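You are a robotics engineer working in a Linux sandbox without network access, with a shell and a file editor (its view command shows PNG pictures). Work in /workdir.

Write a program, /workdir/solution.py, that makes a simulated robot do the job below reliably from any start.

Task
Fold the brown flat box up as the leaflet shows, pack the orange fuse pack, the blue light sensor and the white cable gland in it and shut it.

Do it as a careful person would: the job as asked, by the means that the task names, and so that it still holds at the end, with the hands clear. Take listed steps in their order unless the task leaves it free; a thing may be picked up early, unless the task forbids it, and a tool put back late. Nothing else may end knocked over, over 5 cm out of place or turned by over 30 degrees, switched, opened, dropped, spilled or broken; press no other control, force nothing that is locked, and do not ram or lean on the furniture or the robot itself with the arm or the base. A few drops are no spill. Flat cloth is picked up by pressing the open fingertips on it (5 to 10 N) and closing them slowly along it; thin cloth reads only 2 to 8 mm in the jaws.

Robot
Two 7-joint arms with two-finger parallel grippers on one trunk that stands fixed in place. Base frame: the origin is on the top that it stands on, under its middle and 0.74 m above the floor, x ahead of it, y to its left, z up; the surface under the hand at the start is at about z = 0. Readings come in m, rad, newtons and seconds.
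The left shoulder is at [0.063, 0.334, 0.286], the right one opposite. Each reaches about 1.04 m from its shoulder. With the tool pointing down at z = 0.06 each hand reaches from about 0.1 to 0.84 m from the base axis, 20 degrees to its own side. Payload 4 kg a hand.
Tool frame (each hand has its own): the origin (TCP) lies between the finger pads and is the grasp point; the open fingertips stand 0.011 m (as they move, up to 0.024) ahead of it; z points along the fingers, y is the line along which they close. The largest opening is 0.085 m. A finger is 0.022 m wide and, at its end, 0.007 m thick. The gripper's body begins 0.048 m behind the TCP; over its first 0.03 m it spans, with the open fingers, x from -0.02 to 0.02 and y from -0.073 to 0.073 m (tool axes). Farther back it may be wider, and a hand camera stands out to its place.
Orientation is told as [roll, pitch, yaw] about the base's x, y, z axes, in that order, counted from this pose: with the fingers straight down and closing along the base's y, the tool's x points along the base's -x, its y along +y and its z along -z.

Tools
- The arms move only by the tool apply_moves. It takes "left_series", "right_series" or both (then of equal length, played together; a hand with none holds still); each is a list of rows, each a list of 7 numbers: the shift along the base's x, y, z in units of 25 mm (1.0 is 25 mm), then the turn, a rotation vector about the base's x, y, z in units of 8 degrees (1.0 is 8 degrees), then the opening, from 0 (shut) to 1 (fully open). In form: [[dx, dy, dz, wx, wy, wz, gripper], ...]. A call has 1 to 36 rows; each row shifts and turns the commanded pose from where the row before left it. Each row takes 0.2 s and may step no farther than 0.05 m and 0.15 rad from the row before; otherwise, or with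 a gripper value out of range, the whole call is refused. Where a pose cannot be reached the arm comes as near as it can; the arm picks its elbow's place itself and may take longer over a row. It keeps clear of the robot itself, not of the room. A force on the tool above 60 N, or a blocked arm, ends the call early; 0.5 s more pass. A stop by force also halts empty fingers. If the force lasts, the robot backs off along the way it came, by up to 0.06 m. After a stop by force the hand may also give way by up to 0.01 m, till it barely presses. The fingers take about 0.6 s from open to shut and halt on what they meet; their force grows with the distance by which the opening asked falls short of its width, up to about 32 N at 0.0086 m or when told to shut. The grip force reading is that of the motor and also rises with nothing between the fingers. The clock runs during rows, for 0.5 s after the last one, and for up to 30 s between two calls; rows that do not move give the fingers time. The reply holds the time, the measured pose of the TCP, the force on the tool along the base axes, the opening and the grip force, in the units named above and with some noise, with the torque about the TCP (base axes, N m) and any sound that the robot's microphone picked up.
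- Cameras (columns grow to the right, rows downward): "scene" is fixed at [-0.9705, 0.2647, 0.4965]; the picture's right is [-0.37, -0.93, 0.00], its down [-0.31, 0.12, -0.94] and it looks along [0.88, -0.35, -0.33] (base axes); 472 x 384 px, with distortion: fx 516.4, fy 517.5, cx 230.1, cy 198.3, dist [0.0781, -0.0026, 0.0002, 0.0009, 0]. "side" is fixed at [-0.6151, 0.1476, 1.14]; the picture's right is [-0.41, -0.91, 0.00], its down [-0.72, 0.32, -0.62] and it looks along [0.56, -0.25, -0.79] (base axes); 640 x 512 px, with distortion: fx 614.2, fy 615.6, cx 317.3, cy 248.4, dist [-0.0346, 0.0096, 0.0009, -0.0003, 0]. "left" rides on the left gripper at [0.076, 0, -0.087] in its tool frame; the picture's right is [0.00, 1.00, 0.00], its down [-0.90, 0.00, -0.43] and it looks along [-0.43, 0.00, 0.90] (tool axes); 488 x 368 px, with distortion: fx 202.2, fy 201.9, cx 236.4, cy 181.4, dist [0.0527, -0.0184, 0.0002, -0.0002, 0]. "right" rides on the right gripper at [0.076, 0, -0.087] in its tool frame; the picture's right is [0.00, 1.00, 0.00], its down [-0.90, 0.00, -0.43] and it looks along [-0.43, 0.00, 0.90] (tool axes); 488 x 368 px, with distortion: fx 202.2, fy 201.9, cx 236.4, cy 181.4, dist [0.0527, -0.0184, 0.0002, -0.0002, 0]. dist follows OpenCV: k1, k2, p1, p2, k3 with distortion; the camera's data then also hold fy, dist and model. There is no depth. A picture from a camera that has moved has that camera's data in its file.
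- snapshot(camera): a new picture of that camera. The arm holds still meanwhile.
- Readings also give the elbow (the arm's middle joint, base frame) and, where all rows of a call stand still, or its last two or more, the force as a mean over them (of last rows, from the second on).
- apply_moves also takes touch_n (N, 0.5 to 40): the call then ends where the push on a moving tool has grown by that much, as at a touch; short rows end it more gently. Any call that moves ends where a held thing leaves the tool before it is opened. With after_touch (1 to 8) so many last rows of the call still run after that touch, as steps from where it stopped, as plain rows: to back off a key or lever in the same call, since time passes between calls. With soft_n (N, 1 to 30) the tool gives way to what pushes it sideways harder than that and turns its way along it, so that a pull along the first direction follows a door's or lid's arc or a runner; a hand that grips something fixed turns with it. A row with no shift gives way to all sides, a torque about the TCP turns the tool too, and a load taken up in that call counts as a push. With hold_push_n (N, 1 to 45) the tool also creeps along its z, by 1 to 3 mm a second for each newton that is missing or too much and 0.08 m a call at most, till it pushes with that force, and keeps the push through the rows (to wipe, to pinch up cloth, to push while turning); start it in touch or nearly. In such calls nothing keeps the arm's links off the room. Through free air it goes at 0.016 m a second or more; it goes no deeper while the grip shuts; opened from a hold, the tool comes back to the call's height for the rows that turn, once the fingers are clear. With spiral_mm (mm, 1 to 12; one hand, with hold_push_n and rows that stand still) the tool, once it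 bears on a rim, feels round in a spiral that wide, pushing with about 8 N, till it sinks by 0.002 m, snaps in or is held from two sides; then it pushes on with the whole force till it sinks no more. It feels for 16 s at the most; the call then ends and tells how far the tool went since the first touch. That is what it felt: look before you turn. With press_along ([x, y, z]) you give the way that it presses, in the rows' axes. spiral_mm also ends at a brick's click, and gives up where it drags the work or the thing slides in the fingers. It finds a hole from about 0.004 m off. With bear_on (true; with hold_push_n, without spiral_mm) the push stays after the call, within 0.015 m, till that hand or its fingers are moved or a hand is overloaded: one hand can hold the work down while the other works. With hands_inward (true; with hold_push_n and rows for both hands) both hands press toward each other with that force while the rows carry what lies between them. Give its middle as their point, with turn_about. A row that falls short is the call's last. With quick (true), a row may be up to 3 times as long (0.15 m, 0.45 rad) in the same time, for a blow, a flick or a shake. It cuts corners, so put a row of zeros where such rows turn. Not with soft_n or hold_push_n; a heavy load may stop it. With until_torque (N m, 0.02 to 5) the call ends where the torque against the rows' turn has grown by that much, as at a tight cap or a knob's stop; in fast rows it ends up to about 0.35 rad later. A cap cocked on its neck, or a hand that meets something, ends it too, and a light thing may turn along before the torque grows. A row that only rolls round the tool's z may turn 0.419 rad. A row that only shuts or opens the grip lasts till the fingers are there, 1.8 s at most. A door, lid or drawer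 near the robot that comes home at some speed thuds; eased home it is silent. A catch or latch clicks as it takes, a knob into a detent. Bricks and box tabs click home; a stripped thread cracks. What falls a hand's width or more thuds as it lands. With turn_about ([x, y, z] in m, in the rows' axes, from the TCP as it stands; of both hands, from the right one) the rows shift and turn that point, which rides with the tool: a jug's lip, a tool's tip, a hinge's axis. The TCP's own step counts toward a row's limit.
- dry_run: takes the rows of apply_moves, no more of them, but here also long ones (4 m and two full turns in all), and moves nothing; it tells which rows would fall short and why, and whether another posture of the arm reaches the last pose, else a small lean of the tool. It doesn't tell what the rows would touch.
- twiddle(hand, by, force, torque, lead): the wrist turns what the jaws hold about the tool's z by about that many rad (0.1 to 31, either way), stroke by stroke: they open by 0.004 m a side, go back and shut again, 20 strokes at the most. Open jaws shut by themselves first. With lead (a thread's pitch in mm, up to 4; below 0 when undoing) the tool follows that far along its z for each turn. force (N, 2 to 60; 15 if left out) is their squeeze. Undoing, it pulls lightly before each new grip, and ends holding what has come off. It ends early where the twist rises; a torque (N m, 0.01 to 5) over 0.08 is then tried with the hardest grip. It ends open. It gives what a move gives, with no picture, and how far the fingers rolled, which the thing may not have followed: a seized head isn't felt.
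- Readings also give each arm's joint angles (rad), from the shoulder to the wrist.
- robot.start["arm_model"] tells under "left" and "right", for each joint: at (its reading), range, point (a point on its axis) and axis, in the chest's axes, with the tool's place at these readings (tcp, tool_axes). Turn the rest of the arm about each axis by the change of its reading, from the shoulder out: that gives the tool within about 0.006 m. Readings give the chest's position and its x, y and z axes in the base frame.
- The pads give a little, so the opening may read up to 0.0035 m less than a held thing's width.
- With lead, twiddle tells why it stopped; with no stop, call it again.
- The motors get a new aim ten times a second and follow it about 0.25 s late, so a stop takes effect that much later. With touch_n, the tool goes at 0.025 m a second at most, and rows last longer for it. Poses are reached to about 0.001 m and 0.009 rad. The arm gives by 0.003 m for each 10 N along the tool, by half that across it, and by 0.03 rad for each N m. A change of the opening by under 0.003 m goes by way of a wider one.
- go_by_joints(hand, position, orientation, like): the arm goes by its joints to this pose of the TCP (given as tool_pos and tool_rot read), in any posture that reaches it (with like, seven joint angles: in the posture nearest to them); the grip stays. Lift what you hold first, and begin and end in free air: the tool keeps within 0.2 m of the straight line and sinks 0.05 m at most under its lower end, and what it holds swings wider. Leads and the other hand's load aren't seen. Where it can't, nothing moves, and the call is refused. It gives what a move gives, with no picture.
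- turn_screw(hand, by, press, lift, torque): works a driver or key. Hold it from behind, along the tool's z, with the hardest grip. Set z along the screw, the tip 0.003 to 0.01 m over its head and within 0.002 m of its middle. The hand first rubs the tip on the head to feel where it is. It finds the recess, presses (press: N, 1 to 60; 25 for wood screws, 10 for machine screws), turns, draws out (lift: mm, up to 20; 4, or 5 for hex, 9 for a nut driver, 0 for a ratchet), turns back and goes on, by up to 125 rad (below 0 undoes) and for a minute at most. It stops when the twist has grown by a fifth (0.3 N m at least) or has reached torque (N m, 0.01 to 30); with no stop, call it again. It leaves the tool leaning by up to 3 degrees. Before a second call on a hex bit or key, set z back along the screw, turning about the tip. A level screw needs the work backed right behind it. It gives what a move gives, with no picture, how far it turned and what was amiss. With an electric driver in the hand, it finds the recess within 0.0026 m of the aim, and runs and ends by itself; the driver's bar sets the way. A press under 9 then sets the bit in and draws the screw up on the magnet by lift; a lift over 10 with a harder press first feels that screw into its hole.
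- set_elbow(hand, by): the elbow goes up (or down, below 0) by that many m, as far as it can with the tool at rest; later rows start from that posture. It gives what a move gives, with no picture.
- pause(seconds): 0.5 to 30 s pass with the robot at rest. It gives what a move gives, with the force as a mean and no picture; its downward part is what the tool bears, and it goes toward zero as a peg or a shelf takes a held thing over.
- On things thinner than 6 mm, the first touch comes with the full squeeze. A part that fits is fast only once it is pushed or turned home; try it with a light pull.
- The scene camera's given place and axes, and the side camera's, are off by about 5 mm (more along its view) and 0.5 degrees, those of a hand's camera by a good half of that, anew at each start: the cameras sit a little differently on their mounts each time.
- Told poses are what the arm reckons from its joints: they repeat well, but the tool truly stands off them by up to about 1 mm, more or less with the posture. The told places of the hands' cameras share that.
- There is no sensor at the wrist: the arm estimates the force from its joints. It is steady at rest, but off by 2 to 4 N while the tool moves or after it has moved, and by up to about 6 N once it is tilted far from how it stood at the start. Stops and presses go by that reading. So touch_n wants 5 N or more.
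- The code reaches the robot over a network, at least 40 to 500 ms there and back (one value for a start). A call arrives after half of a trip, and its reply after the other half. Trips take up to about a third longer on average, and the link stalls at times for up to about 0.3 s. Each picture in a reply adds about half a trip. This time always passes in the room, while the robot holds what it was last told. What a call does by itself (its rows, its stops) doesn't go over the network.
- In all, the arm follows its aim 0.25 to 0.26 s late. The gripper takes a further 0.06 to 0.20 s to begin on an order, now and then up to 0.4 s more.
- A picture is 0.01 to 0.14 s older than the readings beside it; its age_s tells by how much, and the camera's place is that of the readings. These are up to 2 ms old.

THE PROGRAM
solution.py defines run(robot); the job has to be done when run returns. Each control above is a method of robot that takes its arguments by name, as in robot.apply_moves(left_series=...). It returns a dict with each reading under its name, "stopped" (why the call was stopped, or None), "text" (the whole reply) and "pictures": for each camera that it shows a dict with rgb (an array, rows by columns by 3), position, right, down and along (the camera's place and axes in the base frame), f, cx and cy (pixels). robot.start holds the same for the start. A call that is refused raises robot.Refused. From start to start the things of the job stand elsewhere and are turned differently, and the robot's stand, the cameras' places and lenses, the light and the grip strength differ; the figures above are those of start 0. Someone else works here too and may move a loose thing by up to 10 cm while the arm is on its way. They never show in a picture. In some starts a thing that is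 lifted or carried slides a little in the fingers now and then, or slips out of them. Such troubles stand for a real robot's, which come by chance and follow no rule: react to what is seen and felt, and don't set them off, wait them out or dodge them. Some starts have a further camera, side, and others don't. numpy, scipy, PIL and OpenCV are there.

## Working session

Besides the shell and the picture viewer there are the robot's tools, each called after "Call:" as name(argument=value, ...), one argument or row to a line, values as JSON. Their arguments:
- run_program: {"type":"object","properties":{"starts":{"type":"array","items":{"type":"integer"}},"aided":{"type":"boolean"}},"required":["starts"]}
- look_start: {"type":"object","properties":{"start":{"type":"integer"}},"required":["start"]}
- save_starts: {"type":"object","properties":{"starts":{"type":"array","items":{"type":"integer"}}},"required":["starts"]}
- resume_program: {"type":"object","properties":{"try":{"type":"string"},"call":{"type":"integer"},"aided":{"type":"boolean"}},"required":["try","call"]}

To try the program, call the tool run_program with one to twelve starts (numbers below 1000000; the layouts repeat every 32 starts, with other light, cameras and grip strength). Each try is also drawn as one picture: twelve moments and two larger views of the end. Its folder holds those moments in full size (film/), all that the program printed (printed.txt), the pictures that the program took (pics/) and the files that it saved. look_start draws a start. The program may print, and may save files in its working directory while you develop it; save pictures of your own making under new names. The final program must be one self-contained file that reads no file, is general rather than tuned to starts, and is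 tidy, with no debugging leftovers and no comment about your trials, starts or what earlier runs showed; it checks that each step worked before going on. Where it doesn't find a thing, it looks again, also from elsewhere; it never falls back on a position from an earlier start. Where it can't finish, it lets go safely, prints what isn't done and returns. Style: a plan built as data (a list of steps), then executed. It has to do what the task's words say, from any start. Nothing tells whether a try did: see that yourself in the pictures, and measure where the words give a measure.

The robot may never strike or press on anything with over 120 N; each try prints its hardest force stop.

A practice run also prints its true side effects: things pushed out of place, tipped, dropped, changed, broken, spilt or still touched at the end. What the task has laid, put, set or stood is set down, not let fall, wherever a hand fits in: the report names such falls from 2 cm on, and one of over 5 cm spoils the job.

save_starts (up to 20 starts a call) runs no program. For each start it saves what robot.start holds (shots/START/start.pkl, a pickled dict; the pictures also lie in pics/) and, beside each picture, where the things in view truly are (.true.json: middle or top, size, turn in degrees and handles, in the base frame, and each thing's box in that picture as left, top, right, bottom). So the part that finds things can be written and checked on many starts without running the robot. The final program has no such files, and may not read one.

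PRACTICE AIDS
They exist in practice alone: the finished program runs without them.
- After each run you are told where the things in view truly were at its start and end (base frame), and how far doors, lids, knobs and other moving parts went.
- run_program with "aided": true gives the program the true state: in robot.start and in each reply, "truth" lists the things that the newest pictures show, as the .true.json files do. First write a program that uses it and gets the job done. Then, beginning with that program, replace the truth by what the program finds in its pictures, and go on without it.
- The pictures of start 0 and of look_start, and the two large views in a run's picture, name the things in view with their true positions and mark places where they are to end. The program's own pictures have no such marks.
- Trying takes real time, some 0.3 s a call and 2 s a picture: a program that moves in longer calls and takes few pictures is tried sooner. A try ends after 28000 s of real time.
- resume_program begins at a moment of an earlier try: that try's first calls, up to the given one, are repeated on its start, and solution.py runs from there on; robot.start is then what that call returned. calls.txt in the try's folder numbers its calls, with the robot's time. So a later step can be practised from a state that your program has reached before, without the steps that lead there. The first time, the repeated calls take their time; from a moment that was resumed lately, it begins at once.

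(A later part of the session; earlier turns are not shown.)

```bash
cd /workdir && cat src/6_job.py
```

```text
# ---------------------------------------------------------------- the job's state, and getting to the work

def apart(a, b):
    """How far two places are from each other, a degree counting as 3 mm."""
    return np.hypot(norm((a - b)[..., :2]), 3 * wrap((a - b)[..., 2]))


@cache
def viewpoints(height, away_from=None):
    """The role of holding the hand's camera over a frame's origin, turned away from a given azimuth."""
    def style(azimuth, tilt, aside):
        axes = lean(X, tilt) @ facing(X)
        camera = height * np.array([np.tan(np.radians(8 + tilt)), aside, 1])
        pose = Pose(camera - axes @ CAMERA_AT, axes, 0.0).at((0, 0, azimuth))
        return Style(lambda: pose, abs(tilt) / 80 + abs(aside) / 2)

    return Role([style(*option) for option in grid(np.arange(0, 360, 30), (-20, 0, 20), (-0.4, 0, 0.4))
                 if away_from is None or abs(wrap(option[0] - away_from)) >= 110], [()])


class Job:
    """What is known of the box, the parts and the room, kept up to date by looking."""

    def __init__(self, robot):
        self.robot, self.arms, self.room = robot, Arms(robot), Room()
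        self.cameras = {name: Camera(name, picture) for name, picture in robot.start["pictures"].items()}
        self.fixed = [name for name in self.cameras if name not in HANDS]
        self.place, self.angles = None, {}
        self.parts, self.packed = {}, set()
        self.shunned = []

    def card(self):
        return np.zeros((0, 3)) if self.place is None else to_world(self.place, card_points(self.angles))

    def loose(self):
        """The parts that lie on the bench, each as a ball."""
        return {name: dots([*place[:2], 5], np.hypot(*PARTS[name].size[:2]) / 2 + 5)
                for name, place in self.parts.items() if name not in self.packed}

    def choose(self, roles, place, hands=HANDS):
        return choose(self.room, roles, place, self.arms.joints(), joined([dots(()), *self.loose().values()]), hands)

    def airspace(self, hand):
        return Airspace(self.room, hand, self.arms.pose(hand).opening, self.card(), self.arms.balls(OTHER[hand]))

    def travel(self, hand, route):
        """Follows a route, if there is one and the robot takes it; else its next posture is shunned from then on."""
        for posture in route or ():
            try:
                self.arms.travel(hand, posture)
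            except Refusal:
                self.room.dead_ends.append((hand, posture))
                return False
        return bool(route)

    def step_aside(self, hand, work):
        return any(self.travel(hand, self.airspace(hand).way_out(self.arms.joints()[hand], work)) for _ in range(2))

    def bring(self, choice, busy=dots(())):
        """Takes the chosen hands to their first keys, and an idle arm out of their way and of a busy space.

        Tells whether it could; a posture that was not reached is shunned from then on.
        """
        arms, goals = self.arms, {trial.hand: trial for trial in choice.trials}
        work = joined([trial.swept for trial in choice.trials] + [busy])
        arms.open_to({hand: min(arms.aim[hand].opening, goals[hand].role.openings[0] if hand in goals else 0)
                      for hand in HANDS})
        waiting = list(goals)
        for _ in range(8):
            hand = waiting[0]
            if OTHER[hand] not in goals and arms.balls(OTHER[hand]).gap(work) < 25:
                if not self.step_aside(OTHER[hand], work):
                    self.step_aside(hand, arms.balls(OTHER[hand])._replace(radii=arms.balls(hand).radii + 120))
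                continue
            routes = ((hand, self.airspace(hand).route(arms.joints()[hand], goals[hand].q)) for hand in waiting
                      if body_balls(hand, goals[hand].q, 0).gap(arms.balls(OTHER[hand])) > 0)
            hand, route = next((found for found in routes if found[1]), (hand, None))
            if self.travel(hand, route):
                waiting.remove(hand)
            elif self.room.ease(hand, goals[hand].q, 0) < -0.9:
                break
            elif not route:
                way = body_balls(hand, np.linspace(arms.joints()[hand], goals[hand].q, 6), 0)
                way = Balls(way.centres.reshape(-1, 3), np.tile(way.radii, 6))
                if not self.step_aside(OTHER[hand], way):
                    self.step_aside(OTHER[hand], goals[hand].swept)
                waiting = [hand] + [other for other in goals if other != hand]
            if not waiting:
                arms.open_to({hand: trial.role.openings[0] for hand, trial in goals.items()})
                return True
        self.room.dead_ends.append((waiting[0], goals[waiting[0]].q))
        return False

    def view(self, name, picture=None):
        bodies = [self.arms.balls(hand) for hand in HANDS] + [dots(list(SHOULDER.values()), 100)]
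        bodies += [dots(np.linspace(a, b, int(1.2 * norm(b - a) / radius) + 2), radius) for a, b, radius in POSTS]
        if self.arms.carrying:
            bodies += [dots(tip_of(self.arms.pose(hand), -8 * Z), 38) for hand in HANDS]
        body = joined(bodies)
        view = View(self.cameras[name], picture or self.robot.snapshot(camera=name)["pictures"][name],
                    Balls(body.centres, body.radii + 4))
        view.ignore_leaflet(self.room.leaflet)
        return view

    def from_above(self, place, height, hands=HANDS):
        """Takes a hand's camera over a place and gives its view; asked again, one from another side."""
        place, azimuth = np.array([place[0], place[1], 0.0]), None
        sight = dots([place + Z * share * height for share in (0.3, 0.6)], 70)
        for _ in range(2):
            choices = (self.choose([viewpoints(height, azimuth)], place, hands) for _ in range(4))
            choice = next((choice for choice in choices if not choice or self.bring(choice, sight)), None)
            if not choice:
                return
            hand = choice.trials[0].hand
            azimuth = round(np.degrees(np.arctan2(*self.arms.pose(hand).axes[1::-1, 0])))
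            yield self.view(hand)

    def note_furniture(self, views):
        leaflet = find_leaflet(views, self.place)
        if leaflet is not None:
            for view in views:
                view.ignore_leaflet(leaflet)
            bench = find_bench(views, leaflet, np.vstack([to_world(leaflet, LEAFLET), *SHOULDER.values(), self.place]))
            if bench is not None:
                self.room.leaflet, self.room.bench = leaflet, bench

    def note_parts(self, views, names, within=np.inf):
        """Takes over where views show parts, the clearest view counting; gives the doubts of those seen."""
        doubts = {}
        for name in names:
            others = dots([place * [1, 1, 0] for other, place in self.parts.items() if other != name], 24)
            before = self.parts.get(name)
            finds = [find for view in views for find in find_part(view, name)
                     if self.room.inside(find.place) > -10 and dots(find.place * [1, 1, 0]).gap(others) > 0
                     and (before is None or norm((find.place - before)[:2]) < within)]
            if finds:
                place, doubts[name] = min(finds, key=lambda find: find.doubt)
                if before is None or within == np.inf or norm((place - before)[:2]) > 1.5 * doubts[name]:
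                    self.parts[name] = place
        return doubts

    def survey(self):
        """Finds the blank, the furniture and the parts, and learns how the cameras sit on their mounts."""
        views = [self.view(name, picture) for name, picture in self.robot.start["pictures"].items()]
        for hand in HANDS:
            self.arms.to_height(hand, max(tip_of(self.arms.pose(hand))[2], LEAFLET[:, 2].max() + 70))
        further = (view for y in (-300, 0, 300) for view in self.from_above((450, y), 520))
        while (place := find_blank(views)) is None:
            views.append(next(further, None))
            if not views[-1]:
                raise Trouble("the flat box is nowhere to be seen")
        self.place = place
        self.note_furniture(views)
        for height in (430, 480, 380):
            middle = to_world(self.place, 40 * Y[None])[0]
            views = [view for hand in HANDS for view in self.from_above(middle, height, [hand])]
            views += [self.view(name) for name in self.fixed]
            for camera in self.cameras.values():
                camera.mount = np.zeros(6)
            place = find_blank(views)
            fit = fit_box(views, self.place if place is None else place, {}, calibrate=True)
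            self.place = fit.place
            self.note_furniture(views)
            if fit.share > 0.6 and self.room.bench is not None:
                break
        else:
            raise Trouble("the flat box and the bench cannot be made out")
        self.room.doubt = 12.0
        self.note_parts(views, PARTS)
        for name in PARTS:
            if name not in self.parts:
                self.find_again(name)

    def believe(self, fit):
        """Takes over the box's place from a fit that deserves it; tells whether it did."""
        sure = fit.share > 0.55 and (fit.doubt < 4.5 or apart(fit.place, self.place) < 8)
        if sure:
            self.place = fit.place
        return sure

    def glance(self, hands):
        """Brings the places of the box and the parts up to date from where hands are; tells whether it could."""
        views = [self.view(hand) for hand in hands]
        self.note_parts(views, self.loose(), 160)
        return self.believe(locate_box(views, self.place, self.angles))

    def find_box(self):
        """Makes sure of the box's place from above."""
        views = [self.view(name) for name in self.fixed]
        for view in self.from_above(self.place, 420):
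            views.append(view)
            starts = self.place + grid((0, -150, 150), (0, -150, 150), [0])
            if any(self.believe(locate_box(views, start, self.angles)) for start in starts):
                return
        raise Trouble("the box cannot be made out")

    def check(self, folds):
        """Measures hinges, from further sides when in doubt; tells whether each stands in its range."""
        usual = {name: angles[1] for name, angles in folds.items()}
        views = [self.view(hand) for hand in HANDS]
        further = self.from_above(to_world(self.place, card_points({**self.angles, **usual}, folds)).mean(0), 350)
        while True:
            angles = {**self.angles, **usual}
            if fit_box(views, self.place, self.angles).found > 1.15 * fit_box(views, self.place, angles).found + 10:
                angles = dict(self.angles)
            for _ in range(2):
                measured, lead = measure_hinges(views, locate_box(views, self.place, angles).place, angles, list(folds))
                angles.update({name: usual[name] if abs(angle - usual[name]) < 7 else angle
                               for name, angle in measured.items()})
            self.angles = {name: angle for name, angle in angles.items() if angle > 12}
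            right = all(low <= measured[name] <= high for name, (low, _, high) in folds.items())
            sure = self.believe(locate_box(views, self.place, self.angles)) and lead > 150
            view = None if sure and (right or len(views) > 2) else next(further, None)
            if not view:
                return right
            views.append(view)

    def begin(self, roles, path=()):
        """Gets hands to the start of roles on the box, clears parts out of their way, and makes sure of the box."""
        for _ in range(8):
            planned, choice = self.place, self.choose(roles, self.place)
            if not choice:
                raise Trouble("the hands do not reach the work")
            zone = joined([trial.swept for trial in choice.trials] + [dots(self.card(), -25)]
                          + [dots(to_world(place, card_points(self.angles)[::3]), 12) for place in path])
            if names := self.in_the_way(zone):
                for name in names:
                    self.park(name, zone)
                continue
            dome = grid((-60, 60), (-110, 0, 110, 220), (80,))
            if not self.bring(choice, dots(to_world([self.place, *path], dome), 105)):
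                continue
            if not self.glance([trial.hand for trial in choice.trials]):
                self.find_box()
                if apart(planned, self.place) < 20 and not self.bring(choice):
                    continue
            if apart(planned, self.place) < 20 and not self.in_the_way(zone):
                workers = [Worker(self.arms, trial, self.place) for trial in choice.trials]
                together(workers, [[worker.hover] for worker in workers], 20)
                return workers
        raise Trouble("the hands do not get to the work")

    def in_the_way(self, zone):
        return [name for name, ball in self.loose().items() if ball.gap(zone) < 0]

    def park(self, name, zone, onward=()):
        """Puts a part on a free spot of the bench outside a zone, from where a hand can take it to onward places."""
        place = self.parts[name]
        spots = to_world(self.room.bench, grid(*[np.arange(70 - half, half - 69, 29) for half in BENCH_HALF], [0]))
        others = joined([dots(())] + [ball for other, ball in self.loose().items() if other != name])
        balls = Balls(spots[:, None] + Z * 10, np.array([40.0]))
        room = np.minimum(balls.gap(joined([zone, dots(self.card()[::3])])), 40 if onward else 160)
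        worth = (room - 0.2 * norm(spots[:, :2] - place[:2]) - 0.2 * norm(spots[:, :2] - self.place[:2])
                 - 0.6 * np.maximum(200 - spots[:, 0], 0) - 1.5 * np.maximum(80 - self.room.gap(balls), 0))
        worth[(room < 15) | (balls.gap(others) < 20) | (self.room.gap(balls) < 30)] = -np.inf
        for _ in range(40):
            if np.isinf(worth.max()):
                break
            spot = spots[np.argmax(worth)] + Z * place[2]
            if all(self.plan_lift(name, ends) for ends in [[place, spot]] + [[spot, goal] for goal in onward]):
                return self.shift_part(name, lambda: spot)
            worth[norm((spots - spot)[:, :2]) < 70] = -np.inf
        raise Trouble(f"there is no free spot for the {name}")

    def plan_lift(self, name, ends):
        try:
            return self.choose([lifting(PARTS[name], ends, self.card())], ORIGIN)
        except Trouble:
            return None

    def find_again(self, name):
        """Looks for a part from above where it was, then all over the bench."""
        middles = [self.parts[name]] if name in self.parts else []
        middles += [self.place, *sorted(to_world(self.room.bench, grid((-460, -150, 150, 460), (-170, 130), [0])),
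                                        key=lambda middle: norm((middle - self.place)[:2]))]
        if not any(self.note_parts([view], [name]) for middle in middles for view in self.from_above(middle, 380)):
            raise Trouble(f"the {name} is nowhere to be seen")

    def reach_for(self, name, target):
        """Takes a hand over a part till a close look bears its place out; gives the hand and the ends of its way."""
        for _ in range(6):
            ends = [self.parts[name], target()]
            choice = self.plan_lift(name, ends)
            if not choice:
                raise Trouble(f"no hand can take the {name} to its place")
            if not self.bring(choice):
                continue
            hand = Worker(self.arms, choice.trials[0], ORIGIN)
            doubt = self.note_parts([self.view(hand.hand)], [name]).get(name)
            if doubt is None:
                self.find_again(name)
                continue
            seen = self.parts[name] - Z * 180 * round((self.parts[name][2] - ends[0][2]) / 180)
            if apart(ends[0], seen) < (45 if doubt < 5 else 12):
                ends[0] = self.parts[name] = seen
                return hand, ends
        raise Trouble(f"the {name} does not stay where it was seen")

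    def shift_part(self, name, target, boxed=False):
        """Sets a part down on the bench or in the box, at the place that target() gives; gives the hand used."""
        arms, width = self.arms, PARTS[name].size[1]
        for _ in range(5):
            hand, ends = self.reach_for(name, target)
            hand.go((0, 70, width + 24), speed=20)
            hand.feel((0, GRIP_HEIGHT, width + 24))
            hand.go((0, GRIP_HEIGHT, 0))
            try:
                arms.carrying = True
                hold_fast(hand, [(share, None, 0) for share in np.linspace(0, 1, 7)], 18)
                if boxed and not (self.glance([hand.hand]) and apart(ends[1], target()) < 45):
                    raise Trouble("the box is no longer where it was")
                ends[1] = target()
                set_down(hand, 1, CARD * boxed)
                self.parts[name] = ends[1]
                return hand.hand
            except Trouble as trouble:
                print(f"moving the {name}: {trouble}")
            if holds(hand):
                way = [(share, HOVER, 0) for share in np.linspace(1, 0, 13)]
                nearest = np.argmin([norm(pose.point - arms.pose(hand.hand).point) for pose in hand.poses(way)])
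                hand.go(*way[min(nearest + 1, 12):], speed=18)
                set_down(hand, 0, 0)
                self.find_box()
            else:
                self.parts[name] = arms.pose(hand.hand).point * [1, 1, 0]
                arms.withdraw()
                self.find_again(name)
        raise Trouble(f"the {name} does not stay in the fingers")

    def berth(self, places, angles):
        """How far the box, folded so and at these places, is from the furniture, the posts and the bench's edge."""
        card = np.vstack([card_points(angles)[::9], *[PANELS[n].corners @ R.T + t for n, (R, t) in fold(angles).items()]])
        gaps = self.room.inside(to_world(places, np.vstack([PANELS["floor"].corners, 215 * Y]))).min(1) - 10
        on = np.nonzero(gaps > -60)[0]
        points = to_world(places[on], card)
        gaps[on] = np.minimum.reduce([gaps[on], self.room.to_furniture(points).min(1) - 5,
                                      self.room.to_posts(points[:, card[:, 2] > 8]).min(1, initial=99) - 10])
        return gaps

    def stations(self, demands):
        """Places that the box can slide to, best first for the coming steps, with how well each suits them."""
        steps = np.arange(-630, 631, 30)
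        places = self.place + grid(steps, steps, np.arange(-90, 91, 10) if handles(self) else [0])
        places = places[self.room.inside(places * [1, 1, 0]) > 90]
        least = min(0, self.berth(self.place[None], self.angles)[0] - 3)
        for share in (1, 0.5, 0.25, 0.75, 0.12, 0.37, 0.62, 0.87):
            places = places[self.berth(between(self.place, places, share), self.angles) > least * (1 - share ** 3)]
        cramped = np.maximum(220 - self.room.to_posts(places * [1, 1, 0] + 80 * Z), 0) + np.maximum(100 - places[:, 0], 0)
        worth = -apart(places, self.place) / (1500 if handles(self) else 500) - cramped / 200
        for ball in self.loose().values():
            near = cdist(to_world(places, card_points(self.angles)[::25]).reshape(-1, 3), ball.centres) < 60
            worth -= 0.15 * near.reshape(len(places), -1).any(1)
        alive, angles = np.arange(len(places)), self.angles
        for k, (roles, folds) in enumerate(demands if handles(self) else demands[:1]):
            angles = {**angles, **folds}
            alive = alive[self.berth(places[alive], angles) > 0]
            rough = rough_worth(self.room, roles, places[alive])
            alive, rough = alive[np.isfinite(rough)], rough[np.isfinite(rough)]
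            worth[alive] += 0.7 ** k * (0.8 + rough)
            if k == 0:
                able = alive
            alive = alive[np.argsort(-worth[alive])[:600]]
        able = able[np.argsort(-worth[able])]
        return places[able], worth[able]

    def settle(self, demands, move_anyway=False):
        """Slides the box to a better place, unless the hands can do the next step well where it is."""
        roles, folds = demands[0]
        here = self.berth(self.place[None], {**self.angles, **folds})[0] > -8 and self.choose(roles, self.place)
        if here and here.ease > 0.3 and not move_anyway:
            return
        best = (here.ease + 0.1 if here and not move_anyway else 0, None)
        places, _ = self.stations(demands)
        places = places[apart(places, self.place) > (60 if move_anyway else 20)]
        for shunned in self.shunned:
            places = places[apart(places, shunned) > 60]
        for _ in range(25):
            if not len(places) or best[0] > 0.45:
                break
            there = self.choose(roles, places[0])
            if there and there.ease > best[0] and self.choose([sliding(self, places[0])], self.place):
                best = there.ease, places[0]
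            places = places[apart(places, places[0]) > 45]
        if best[1] is not None:
            self.shunned.append(best[1])
            (carry_box if handles(self) else drag_blank)(self, best[1])
            self.shunned.pop()
```

```bash
cd /workdir && ./seg 063_start2 6 200 170 | cut -c1-200 | head -120
```

```text
== 6 roll the inner wall in and lock its tabs call 186 t436 wall 718
 bring ease 0.79 box [560 -78 50] [('l', 12, 0.11, 'z', [-0.39, -0.23, -0.89], 'x', [0.8, 0.4, -0.5]), ('r', 7, 0.14, 'z', [0.17, 0.56, -0.81], 'x', [-1.0, 0.1, -0.1])]
 #187 t439 go_by l[ 22.2 31.9 124 ] w0 F[ 1 -2 1]
 #188 t444 go_by r[ 2.9 -86.6 131.2] w0 F[-1 1 -0]
 #189 t446 r[ 0.4 -94 141.6] w85 F[-1 1 -0]
 fit True n258 sh0.91 d0.6 moved [ 0.2 -0.2 0.2] err [ 1.1 -0.1 -0 ]
 #192 t447 l[ 22.4 31.8 123.5] w0 F[ 2 -2 2] r[ 0.4 -94 141.6] w85 F[-1 1 -0]
 #193 t448 l[22.1 31.3 78.2] w0 F[ 1 -2 0]
 #194 t452 l[22.2 31.4 21.5] w0 F[-1 -2 1]
 #195 t453 l[22.1 32.8 7.7] w0 F[ 1 -1 3]
 #196 t454 l[22.6 32.4 7.7] w0 F[ 3 2 12] Y=-453
 #197 t456 l[22.3 31.8 7.5] w0 F[ 6 7 26]
 #198 t457 l[22.3 31.7 7.6] w0 F[-1 -1 26]
 #199 t461 (lF[-1 -0 26]) r[ 1.2 -91.6 50.1] w85 F[-0 -0 1]
 #200 t464 (lF[-1 -1 25]) r[ 1.2 -55.1 78.7] w85 F[-2 1 0] fw=88 lfe=89 rfe=90
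 #201 t466 (lF[-0 -1 25]) r[ 1.2 -67.2 63.4] w43 F[ 0 -1 -0] fw=90 lfe=92 rfe=94
 #202 t467 (lF[-1 -1 26]) r[ 1.1 -64.6 57.1] w43 F[-0 -5 3] wt=61
 #203 t468 (lF[-0 -1 25]) r[ 0.9 -62.3 48.3] w43 F[-0 -5 1] wt=78 iw=11 lfe=94 rs=88 rfe=95
 #204 t469 (lF[-0 -1 25]) r[ 1.2 -61.6 40 ] w43 F[-1 -4 5] wt=91 iw=14 ls=89 rs=89
 #205 t470 (lF[-0 -1 25]) r[ 1.3 -61.2 33.5] w44 F[-0 -3 8] wt=98 iw=18 rfe=94
 #206 t471 (lF[-0 -1 25]) r[ 1.4 -65.1 24.1] w36 F[-0 -2 8] iw=39
 #207 t472 r[ 3 -66.8 14 ] w39 F[-1 1 2] !! stopped in row 2 (right hand): the held thing left the tool; the commanded pose is now the measured one iw=50 lfe=92 X=342
 #208 t474 l[22.6 32.7 7.7] w0 F[ 2 1 28] r[ 2.9 -68.6 13.3] w37 F[ 3 -3 4] iw=53 rfe=92
 #209 t475 (lF[ 2 0 27]) r[ 2.5 -70.5 13.4] w29 F[ 4 -1 2] iw=60
 #210 t476 (lF[ 2 1 27]) r[ 2 -70.4 14.5] w25 F[3 1 3] wt=94 iw=64 lfe=90
 #211 t478 (lF[ 2 1 28]) r[ 2 -72 14.8] w22 F[3 2 4] fw=89 wt=91 iw=71 rfe=90
 #212 t482 (lF[ 1 2 27]) r[ 2.2 -55 78 ] w85 F[-2 -2 -1] fw=87 wt=57 iw=36 rs=86
>> roll the inner wall in and lock its tabs: the inner wall jams
 #213 t484 (lF[ 1 2 27]) r[ 2.4 -54 125 ] w85 F[-1 1 -1] fw=52 ls=88 lfe=86 rfe=88
 #214 t488 l[ 24.1 34.4 124 ] w0 F[ 1 -1 -0] X=339 Y=-447
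>> roll the inner wall in and lock its tabs: not yet as it should be
 bring ease 0.80 box [560 -78 50] [('l', 12, 0.11, 'z', [-0.39, -0.23, -0.89], 'x', [0.8, 0.4, -0.5]), ('r', 7, 0.11, 'z', [0.17, 0.56, -0.81], 'x', [-1.0, 0.1, -0.1])]
 #215 t490 go_by l[ 19.8 28.4 122.7] w0 F[ 1 -1 0]
 #216 t491 go_by r[ -1.9 -97.8 141 ] w85 F[-2 2 1]
 fit True n215 sh0.77 d0.7 moved [-1.1 4.3 0.1] err [1 0.3 0 ]
 #219 t492 l[ 22.8 32.1 122.6] w0 F[-0 -1 -0] r[ 1 -93.4 141.6] w85 F[-3 -0 0]
 #220 t493 l[22.5 31.3 77.8] w0 F[-0 -0 1]
 #221 t496 l[22.3 32.1 21 ] w0 F[ 0 -2 1]
 #222 t498 l[21.7 31.8 7.9] w0 F[ 0 -2 3]
 #223 t499 l[22.3 32.3 7.5] w0 F[ 3 3 13]
 #224 t500 l[21.9 31.6 7.5] w0 F[ 4 6 24]
 #225 t501 l[22.7 32.3 7.6] w0 F[ 2 2 26] Y=-449
 #226 t506 (lF[ 1 2 26]) r[ 2.1 -92 50.2] w85 F[-2 0 2]
 #227 t509 (lF[ 1 2 26]) r[ 1.4 -54.7 78.9] w85 F[-1 -1 0] fw=87 lfe=89 rfe=89
 #228 t510 (lF[ 1 2 26]) r[ 1.4 -66.7 63.7] w43 F[-2 0 1] fw=90 lfe=92 rfe=94
 #229 t511 (lF[ 1 2 26]) r[ 1.1 -64 56.1] w43 F[-1 -3 3]
 #230 t512 (lF[ 1 2 26]) r[ 1.3 -61.8 47.7] w43 F[ 0 -3 2]
 #231 t513 (lF[ 1 2 26]) r[ 1.1 -60.8 39.8] w43 F[-0 -3 2] wt=67 iw=42
 #232 t514 (lF[ 1 2 26]) r[ 1.7 -60.3 32.4] w43 F[ 0 -4 4] wt=74 iw=47 rs=88
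 #233 t516 r[ 1.9 -66.6 24.1] w37 F[0 2 0] !! stopped in row 2 (right hand): the held thing left the tool; the commanded pose is now the measured one fw=88 wt=86 iw=54 lf
 #234 t517 l[23.2 33.1 7.4] w0 F[ 1 3 28] r[ 2.3 -64.3 23 ] w37 F[ 1 -1 3] fw=90 rfe=92
 #235 t518 r[ 2.5 -64.2 19.6] w51 F[-0 1 1] !! stopped in row 2 (right hand): the held thing left the tool; the commanded pose is now the measured one fw=86 wt=81 iw=50 l
 #236 t520 l[24.1 35.2 7.4] w0 F[ 2 3 28] r[ 2.7 -66.6 13.9] w47 F[-1 -3 3] fw=88 wt=63 iw=77 rs=87
 #237 t524 r[ 3.7 -78.7 66.4] w64 F[-1 0 -1] !! stopped in row 15 (left hand): the force on the tool passed its limit at 60 N (the readings are from after the stop); the 
>> roll the inner wall in and lock its tabs: stopped in row 15 (left hand): the force on the tool passed its limit at 60 N (the readings are from after the stop); the com
 #238 t524 r[ 2.8 -82.8 70.4] w82 F[-1 1 -0] fw=54 lfe=85 rfe=88
 #239 t526 r[ 2.8 -83.7 125.5] w82 F[-2 1 -1] fw=52
 #240 t529 l[ 23.7 20.5 124.7] w0 F[ 1 -1 -1]
>> roll the inner wall in and lock its tabs: not yet as it should be
 bring ease 1.00 box [556 -75 50] [('r', 15, 0.03, 'z', [-0.05, 0.0, -1.0], 'x', [0.0, -1.0, 0.0])]
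 #241 t538 r[ 4.5 -76.1 117.3] w36 F[-1 1 -0]
 #242 t540 go_by l[247 -87.4 232.7] w0 F[ 1 -2 -1]
 #243 t544 go_by r[105.7 -8.3 116 ] w36 F[-1 -0 -0]
 fit True n182 sh0.86 d1.1 moved [-12.3 8.2 -0.9] err [-2.2 3.5 0.1]
 #245 t544 r[104 4.1 115.9] w36 F[-0 0 -1]
 #246 t546 r[101 3.6 70.9] w36 F[-1 1 1]
 #247 t548 r[98.1 4.3 22.8] w36 F[0 1 2]
 #248 t550 r[97.4 4.9 21.8] w3 F[0 1 2]
 #249 t554 r[97.2 4.8 21.7] w3 F[-2 2 0] X=387 Y=-534 yaw=9
 #250 t555 r[97.2 4.9 22.1] w28 F[-2 2 -0]
 #251 t557 r[102.6 4.8 115.6] w28 F[-1 0 -1]
 fit True n172 sh0.87 d1.2 moved [-0 -1.9 0.2] err [0.7 3.6 0.3]
 bring ease 0.83 box [ 649 -101 9] [('l', 28, 0.16, 'z', [-0.0, -0.62, -0.79], 'x', [0.0, 0.8, -0.6]), ('r', 5, 0.03, 'z', [0.0, 0.57, -0.82], 'x', [-1.0, 0.0, 0.0])]
 #253 t560 go_by l[ 1.7 44.1 124.8] w0 F[ 1 -1 0]
 #254 t564 go_by r[ 1.5 -82.9 128.7] w28 F[0 0 0]
 #255 t565 r[ 1.6 -90 139.5] w85 F[-1 -0 0]
 fit True n264 sh0.90 d0.4 moved [ 0.2 -3 -0 ] err [0.9 0.6 0.3]
 #258 t567 l[ 0.4 40.8 125 ] w0 F[ 1 -1 -0] r[ 1.5 -92.6 139.6] w85 F[-1 0 0]
 #259 t569 l[ 1.5 40.2 80.1] w0 F[ 1 -1 -0]
 #260 t572 l[ 0.7 39.9 22.9] w0 F[ 2 -2 0]
 #261 t573 l[ 1.2 39.9 9.9] w0 F[ 2 -1 4]
 #262 t574 l[ 1.6 39.8 9.6] w0 F[ 1 3 11]
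 #263 t576 l[ 1 39.7 9.5] w0 F[-0 5 21] Y=-536
 #264 t577 l[ 1 39.7 9.6] w0 F[ 1 1 23]
 #265 t582 (lF[ 1 1 23]) r[ 0.6 -90.5 48.5] w85 F[-1 -1 1]
 #266 t585 (lF[ 1 1 22]) r[ 0.7 -53.3 76.9] w85 F[-2 -2 0] fw=88 lfe=90 rfe=90
 #267 t586 (lF[ 2 2 22]) r[ 0.6 -65.9 62 ] w43 F[-0 -1 0] fw=90 lfe=94 rfe=93
 #268 t587 (lF[ 1 2 22]) r[ 0.9 -63 55.2] w44 F[-2 -6 1]
 #269 t588 (lF[ 1 1 22]) r[ 0 -61.1 46.5] w44 F[-1 -5 -0]
 #270 t589 (lF[ 1 2 22]) r[ 1 -60.5 38.4] w44 F[-1 -4 4] wt=63 iw=45
 #271 t590 (lF[ 1 1 22]) r[ 0.8 -60.4 31.3] w44 F[-1 -4 5] wt=67 iw=53
 #272 t592 r[ 1.5 -65.2 22 ] w37 F[-0 0 1] !! stopped in row 2 (right hand): the held thing left the tool; the commanded pose is now the measured one wt=80 iw=59 ls=88 lf
 #273 t594 l[ 0.8 38.7 9.5] w0 F[ 1 4 25] r[ 1.1 -64.6 21.2] w37 F[-1 -3 5]
 #274 t595 (lF[ 1 4 26]) r[ 1.1 -68.7 11.1] w37 F[-2 -2 6] wt=90 iw=62 rs=89
 #275 t596 (lF[ 1 5 25]) r[ 1.1 -71.2 11.8] w28 F[-1 -1 2] iw=69
 #276 t598 (lF[ 1 3 25]) r[ 1.1 -72 12.7] w22 F[-1 -1 2] wt=86 iw=76
 #277 t599 (lF[ 1 5 26]) r[ 0.9 -74.2 13 ] w18 F[-1 1 2] fw=89 wt=80 iw=87 lfe=90 rfe=90
 #278 t600 (lF[ 2 4 26]) r[ 1.2 -75 13 ] w17 F[-2 4 2] wt=77 iw=93
 #279 t600 (lF[ 2 3 25]) r[ 1.4 -74.2 13 ] w17 F[-0 4 3]
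 #280 t602 (lF[ 2 3 25]) r[ 1.7 -74.4 10.6] w17 F[-6 10 32]
 #281 t604 pause (lF[ 2 3 25]) (rF[-6 9 30]) iw=95
 #282 t606 (lF[ 1 3 25]) r[ 1.5 -75.6 7.1] w28 F[-2 -1 -1]
 #283 t607 (lF[ 2 2 24]) r[ 1.5 -75.9 72.4] w28 F[-0 -1 1] fw=52 wt=58 iw=54 lfe=86 rs=86 rfe=87
 #284 t608 (lF[ 2 1 25]) r[ 1.4 -75.9 72.3] w0 F[-0 -1 0]
 #285 t610 (lF[ 2 1 25]) r[ 1.4 -76 55.8] w0 F[-3 1 13] wt=60 iw=58 rs=88
 #286 t611 (lF[ 2 1 24]) r[ 1.7 -75.7 54.8] w0 F[-5 4 28] iw=61
 #287 t612 (lF[ 2 1 24]) r[ 1.7 -75.8 53.1] w0 F[-1 1 27] iw=63 ls=90 lfe=88 rs=90
 #288 t613 (lF[ 2 1 24]) r[ 1.7 -75.8 53 ] w0 F[-2 1 33]
 #289 t615 pause (lF[ 2 1 24]) (rF[-2 1 32]) wt=58
 #290 t617 (lF[ 2 1 25]) r[ 0.9 -75.9 114.8] w0 F[-1 0 -1] iw=55 ls=88 lfe=85 rs=86
 #291 t618 l[ 0.8 40.1 12.3] w0 F[ 4 -1 1] Y=-534
 #292 t620 l[ 0.5 40.5 123.1] w0 F[ 2 -1 0]
>> roll the inner wall in and lock its tabs: not yet as it should be
 bring ease 1.00 box [ 651 -103 9] [('r', 15, 0.02, 'z', [-0.05, 0.0, -1.0], 'x', [0.0, -1.0, 0.0])]
 #293 t628 go_by l[347.6 159.2 228.3] w0 F[ 1 -2 -0]
 #294 t632 go_by r[103.2 0.9 114.7] w0 F[-1 -1 -1]
 #295 t634 r[103.4 0.9 115.9] w36 F[-1 -0 -0]
 fit True n173 sh0.86 d1.3 moved [-0.4 2.6 -0.1] err [0.5 3.2 0.2]
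 #297 t635 r[104 3.1 115.9] w36 F[-1 -0 -0]
 #298 t636 r[101.4 3.7 71 ] w36 F[-2 0 1]
```

```bash
cd /workdir && ./seg 063_start2 6 200 170 | cut -c1-200 | tail -n +135 | grep -v "^ #... t... l\[" | head -50; for s in 1 16 8; do echo START $s; ./seg 063_start$s 6 200 170 | cut -c1-170 | grep -E "bring|r\[.*w(4|3|2|1)[0-9] |l\[.*w(4|3|2|1)[0-9] "; done
```

```text
 #318 t672 (lF[ 2 1 24]) r[ 1.4 -90 49.8] w85 F[-1 -1 -0]
 #319 t675 (lF[ 1 1 24]) r[ 1 -52.4 78.8] w85 F[-1 -2 2] fw=90 wt=56 lfe=91 rfe=92
 #320 t676 (lF[ 2 2 24]) r[ 0.9 -66.4 64.2] w43 F[-2 -3 1] lfe=95 rfe=94
 #321 t677 (lF[ 1 2 24]) r[ 2 -63.7 57.8] w43 F[-0 -6 4]
 #322 t678 (lF[ 2 3 24]) r[ 2.6 -61.6 48.4] w44 F[ 0 -5 0] lfe=92
 #323 t680 (lF[ 2 2 24]) r[ 2 -60.6 41 ] w44 F[-0 -4 4]
 #324 t680 (lF[ 2 2 23]) r[ 2.1 -60.5 33.1] w44 F[-0 -4 5] wt=62 iw=59
 #325 t682 (lF[ 2 2 23]) r[ 2.7 -63.9 23.2] w37 F[-1 -4 6] wt=70 iw=70 rs=87
 #326 t683 (lF[ 2 2 24]) r[ 2.3 -68.2 13.4] w37 F[ 0 -4 4] wt=77 iw=75
 #327 t684 (lF[ 2 2 24]) r[ 2.4 -71.6 14.2] w27 F[ 0 -3 2] iw=83 rfe=92
 #328 t686 (lF[ 2 2 23]) r[ 2.6 -73.1 14.9] w20 F[ 1 -3 1] iw=88
 #329 t687 (lF[ 2 2 23]) r[ 2.6 -74.5 15.4] w17 F[ 1 -2 1] wt=75 iw=94 lfe=90 rfe=90
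 #330 t688 (lF[ 2 3 23]) r[ 2.5 -75 15.4] w16 F[0 4 4]
 #331 t689 (lF[ 1 2 23]) r[ 2.6 -75 15.4] w16 F[1 2 4]
 #332 t691 (lF[ 1 2 23]) r[ 3.2 -75 7.7] w15 F[-2 6 22] wt=73 iw=100
 #333 t692 pause (lF[ 1 2 23]) (rF[-1 -0 13]) wt=79 iw=102
 #334 t694 (lF[ 1 2 23]) r[ 2 -75 7.9] w28 F[ 0 -0 -1] iw=100
 #335 t696 (lF[ 1 2 23]) r[ 1.9 -75.5 73.3] w28 F[-0 -0 -0]
 #336 t697 (lF[ 2 2 23]) r[ 2 -75.3 73.3] w0 F[-0 -1 -0]
 #337 t698 (lF[ 1 2 23]) r[ 2.1 -75.4 55.7] w0 F[-2 3 10] !! heard: click, click wt=81
 #338 t700 (lF[ 1 2 23]) r[ 2.2 -75.4 55.2] w0 F[-1 6 25] wt=83 iw=96
 #339 t701 (lF[ 1 2 23]) r[ 1.8 -75.2 54.8] w0 F[-1 3 28] wt=88 iw=92 rs=89
 #340 t702 (lF[ 1 2 23]) r[ 1.9 -75.1 54.5] w0 F[-2 2 31] wt=90 iw=89
 #341 t703 pause (lF[ 1 2 23]) (rF[-2 1 31]) ls=89
 #342 t705 (lF[ 1 2 24]) r[ 1.7 -75 116.2] w0 F[-1 -0 -2]
 hinges {'fw': (88, 89.4)} lead 965
 hinges {'fw': (88, 89.4)} lead 965
 fit True n191 sh0.85 d0.6 moved [ 0 0.3 -0.1] err [ 0.2 0.6 -0.3]
 check True
START 1
 bring ease 0.76 box [546 -98 43] [('l', 16, 0.16, 'z', [-0.23, -0.39, -0.89], 'x', [0.4, 0.8, -0.5]), ('r', 3, 0.2, 'z', [-0.34, 0.54, -0.77], 'x', [0.9, 0.2, -0.3])]
 #216 t450 (lF[-1 3 26]) r[ 0.4 -68.3 65.7] w43 F[-2 -1 -1] rfe=95 yaw=42
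 #217 t450 (lF[-1 3 27]) r[ 1.6 -65.4 58.5] w43 F[-1 -5 0] wt=55 lfe=96
 #218 t452 (lF[-1 3 27]) r[ 1.5 -62.8 50.6] w43 F[-2 -3 1] wt=67 iw=23 lfe=98 rfe=98
 #219 t452 (lF[-1 3 27]) r[ 1.3 -62.1 44.4] w44 F[-1 -2 7] wt=65 iw=41
 #220 t453 (lF[-1 3 27]) r[ 1.7 -61.3 34.2] w43 F[-1 -3 1] wt=87 iw=32 ls=89 lfe=94 rs=89 rfe=94
 #221 t454 (lF[-2 2 26]) r[ 1.5 -64 24.9] w37 F[-2 -0 1] wt=97 iw=40 lfe=92
 #222 t456 (lF[-2 2 27]) r[ 1.2 -69.2 15.1] w36 F[-2 -3 5] iw=54 rfe=92
 #223 t457 (lF[-2 3 27]) r[ 0.9 -70.8 15.8] w29 F[-2 -1 4] iw=61
 #224 t458 (lF[-2 3 27]) r[ 1.3 -71.8 16.6] w22 F[-2 1 6] wt=85 iw=77 lfe=90
 #225 t459 (lF[-1 2 27]) r[ 1.3 -74.8 17.5] w17 F[-2 -2 4] wt=76 iw=93 rfe=90
 #230 t466 (lF[-1 2 26]) r[ 1.6 -77.3 10 ] w28 F[ 1 -0 -0]
 #231 t468 (lF[-1 2 26]) r[ 1.3 -77.6 75.9] w28 F[-0 -1 -1]
START 16
 bring ease 0.88 box [552 -43 69] [('l', 4, 0.12, 'z', [-0.45, 0.0, -0.89], 'x', [0.9, 0.0, -0.5]), ('r', 9, 0.17, 'z', [0.34, 0.54, -0.77], 'x', [-0.9, 0.2, -0.3])]
 #178 t400 (lF[ 4 1 28]) r[ 1.2 -71.5 65.4] w43 F[-1 -3 1] wt=54 X=357
 #179 t401 (lF[ 4 2 27]) r[ 1.8 -68.5 59.1] w43 F[ 0 -3 1] wt=62
 #180 t402 (lF[ 3 2 28]) r[ 2.2 -64.6 49.4] w43 F[0 1 0] fw=90 wt=79 iw=12 lfe=92 rfe=94
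 #181 t404 (lF[ 3 2 27]) r[ 2.6 -63.4 41.7] w43 F[1 1 1] wt=91 iw=15 rs=89
 #182 t405 (lF[ 3 2 27]) r[ 2.6 -62.8 33.8] w43 F[1 2 2] wt=98 iw=21 ls=90
 #183 t406 (lF[ 3 2 27]) r[ 2.6 -64.5 23.3] w36 F[1 2 1] iw=42 rfe=92
 #184 t407 (lF[ 2 2 27]) r[ 2.9 -69.1 13.9] w36 F[2 4 1] iw=55
 #185 t408 (lF[ 2 2 27]) r[ 2.6 -71.2 14 ] w28 F[ 2 5 -1] wt=93 iw=67 lfe=90 rfe=90
 #186 t410 (lF[ 2 1 27]) r[ 2.7 -73.6 15.1] w20 F[2 5 1] wt=80 iw=87
 #187 t411 (lF[ 2 1 27]) r[ 2.4 -76.3 15.8] w14 F[1 4 3] wt=71 iw=104
 #188 t412 (lF[ 1 -0 26]) r[ 3.6 -78.8 15.8] w10 F[0 4 2] iw=109 Y=-423
 #189 t413 (lF[ 1 -0 26]) r[ 3.2 -77.9 15.8] w10 F[1 3 2] X=359
 #190 t416 (lF[ 1 -1 26]) r[ 2.8 -78.3 6 ] w10 F[ 0 6 16] !! heard: click, click wt=83 iw=98
 #192 t419 (lF[ 1 -1 26]) r[ 3.8 -78.4 10.4] w29 F[-0 1 -2]
 #193 t420 (lF[ 0 -1 26]) r[ 3.3 -79 75.5] w29 F[ 2 1 -2]
START 8
 bring ease 1.00 box [104 153 178] [('l', 5, 0.03, 'z', [0.05, 0.0, -1.0], 'x', [0.0, 1.0, 0.0])]
 #287 t631 l[-102.2 1.3 115.8] w36 F[ 1 -0 -0]
 #289 t632 l[-101 0.7 115.7] w36 F[ 2 0 -1]
 #290 t633 l[-98.6 0.7 70.8] w36 F[ 0 -0 -0]
 #291 t636 l[-96.1 0.5 22.5] w36 F[ 1 1 -1]
 #294 t642 l[-97.7 0.1 22.6] w28 F[ 1 -2 2]
 #295 t644 l[-102.4 -0.1 115.5] w28 F[-0 -1 -0]
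 bring ease 0.93 box [212 45 178] [('l', 4, 0.13, 'z', [-0.45, 0.0, -0.89], 'x', [0.9, 0.0, -0.5]), ('r', 9, 0.21, 'z', [0.34, 0.54, -0.77], 'x', [-0.9, 0.2, -0.3])]
 #312 t676 (lF[-0 0 26]) r[ 0.7 -73.8 66 ] w43 F[-1 -2 1] X=180 Y=-121
 #313 t677 (lF[-0 0 25]) r[ 1.3 -70.7 58.8] w42 F[-0 -2 1] wt=60
 #314 t678 (lF[-0 0 26]) r[ 1.4 -67 49.7] w42 F[-1 -0 2] wt=75 iw=20
 #315 t679 (lF[-0 0 26]) r[ 0.9 -66.5 40.7] w42 F[ 2 -1 2] fw=89 wt=88 iw=22 ls=89 lfe=92 rs=89 rfe=92
 #316 t680 (lF[-1 0 25]) r[ 0.8 -65.3 33.5] w42 F[-1 1 2] wt=96 iw=26
 #317 t681 (lF[-0 0 26]) r[ 1 -68.4 23.1] w36 F[0 3 4] wt=98 iw=45 lfe=91
 #318 t682 (lF[-0 0 26]) r[ 1.1 -73 13.6] w36 F[0 1 3] iw=59
 #319 t683 (lF[ 0 0 26]) r[ 1.6 -73.9 13.5] w27 F[ 0 4 -0] wt=90 iw=73 rfe=90
 #320 t685 (lF[ 1 -0 26]) r[ 2.1 -75.8 14.1] w19 F[-1 2 -3] wt=77 iw=92
 #321 t686 (lF[ 1 -1 26]) r[ 2 -78.7 15.1] w11 F[1 3 0] wt=70 iw=108
 #322 t687 (lF[ 1 -1 26]) r[ 2.1 -79.3 15.2] w10 F[-0 8 0] Y=-119
 #323 t688 (lF[ 0 -1 26]) r[ 2.1 -79.4 15.1] w10 F[1 6 0]
 #324 t690 (lF[ 1 -1 26]) r[ 2.4 -78.9 6.4] w10 F[ 0 7 22] !! heard: click, click wt=84 iw=96
 #326 t693 (lF[ 0 -1 26]) r[ 2.6 -80.6 10.3] w29 F[-0 0 -1]
 #327 t695 (lF[ 0 -1 26]) r[ 2.7 -80.3 75.1] w29 F[-0 2 -1]
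```

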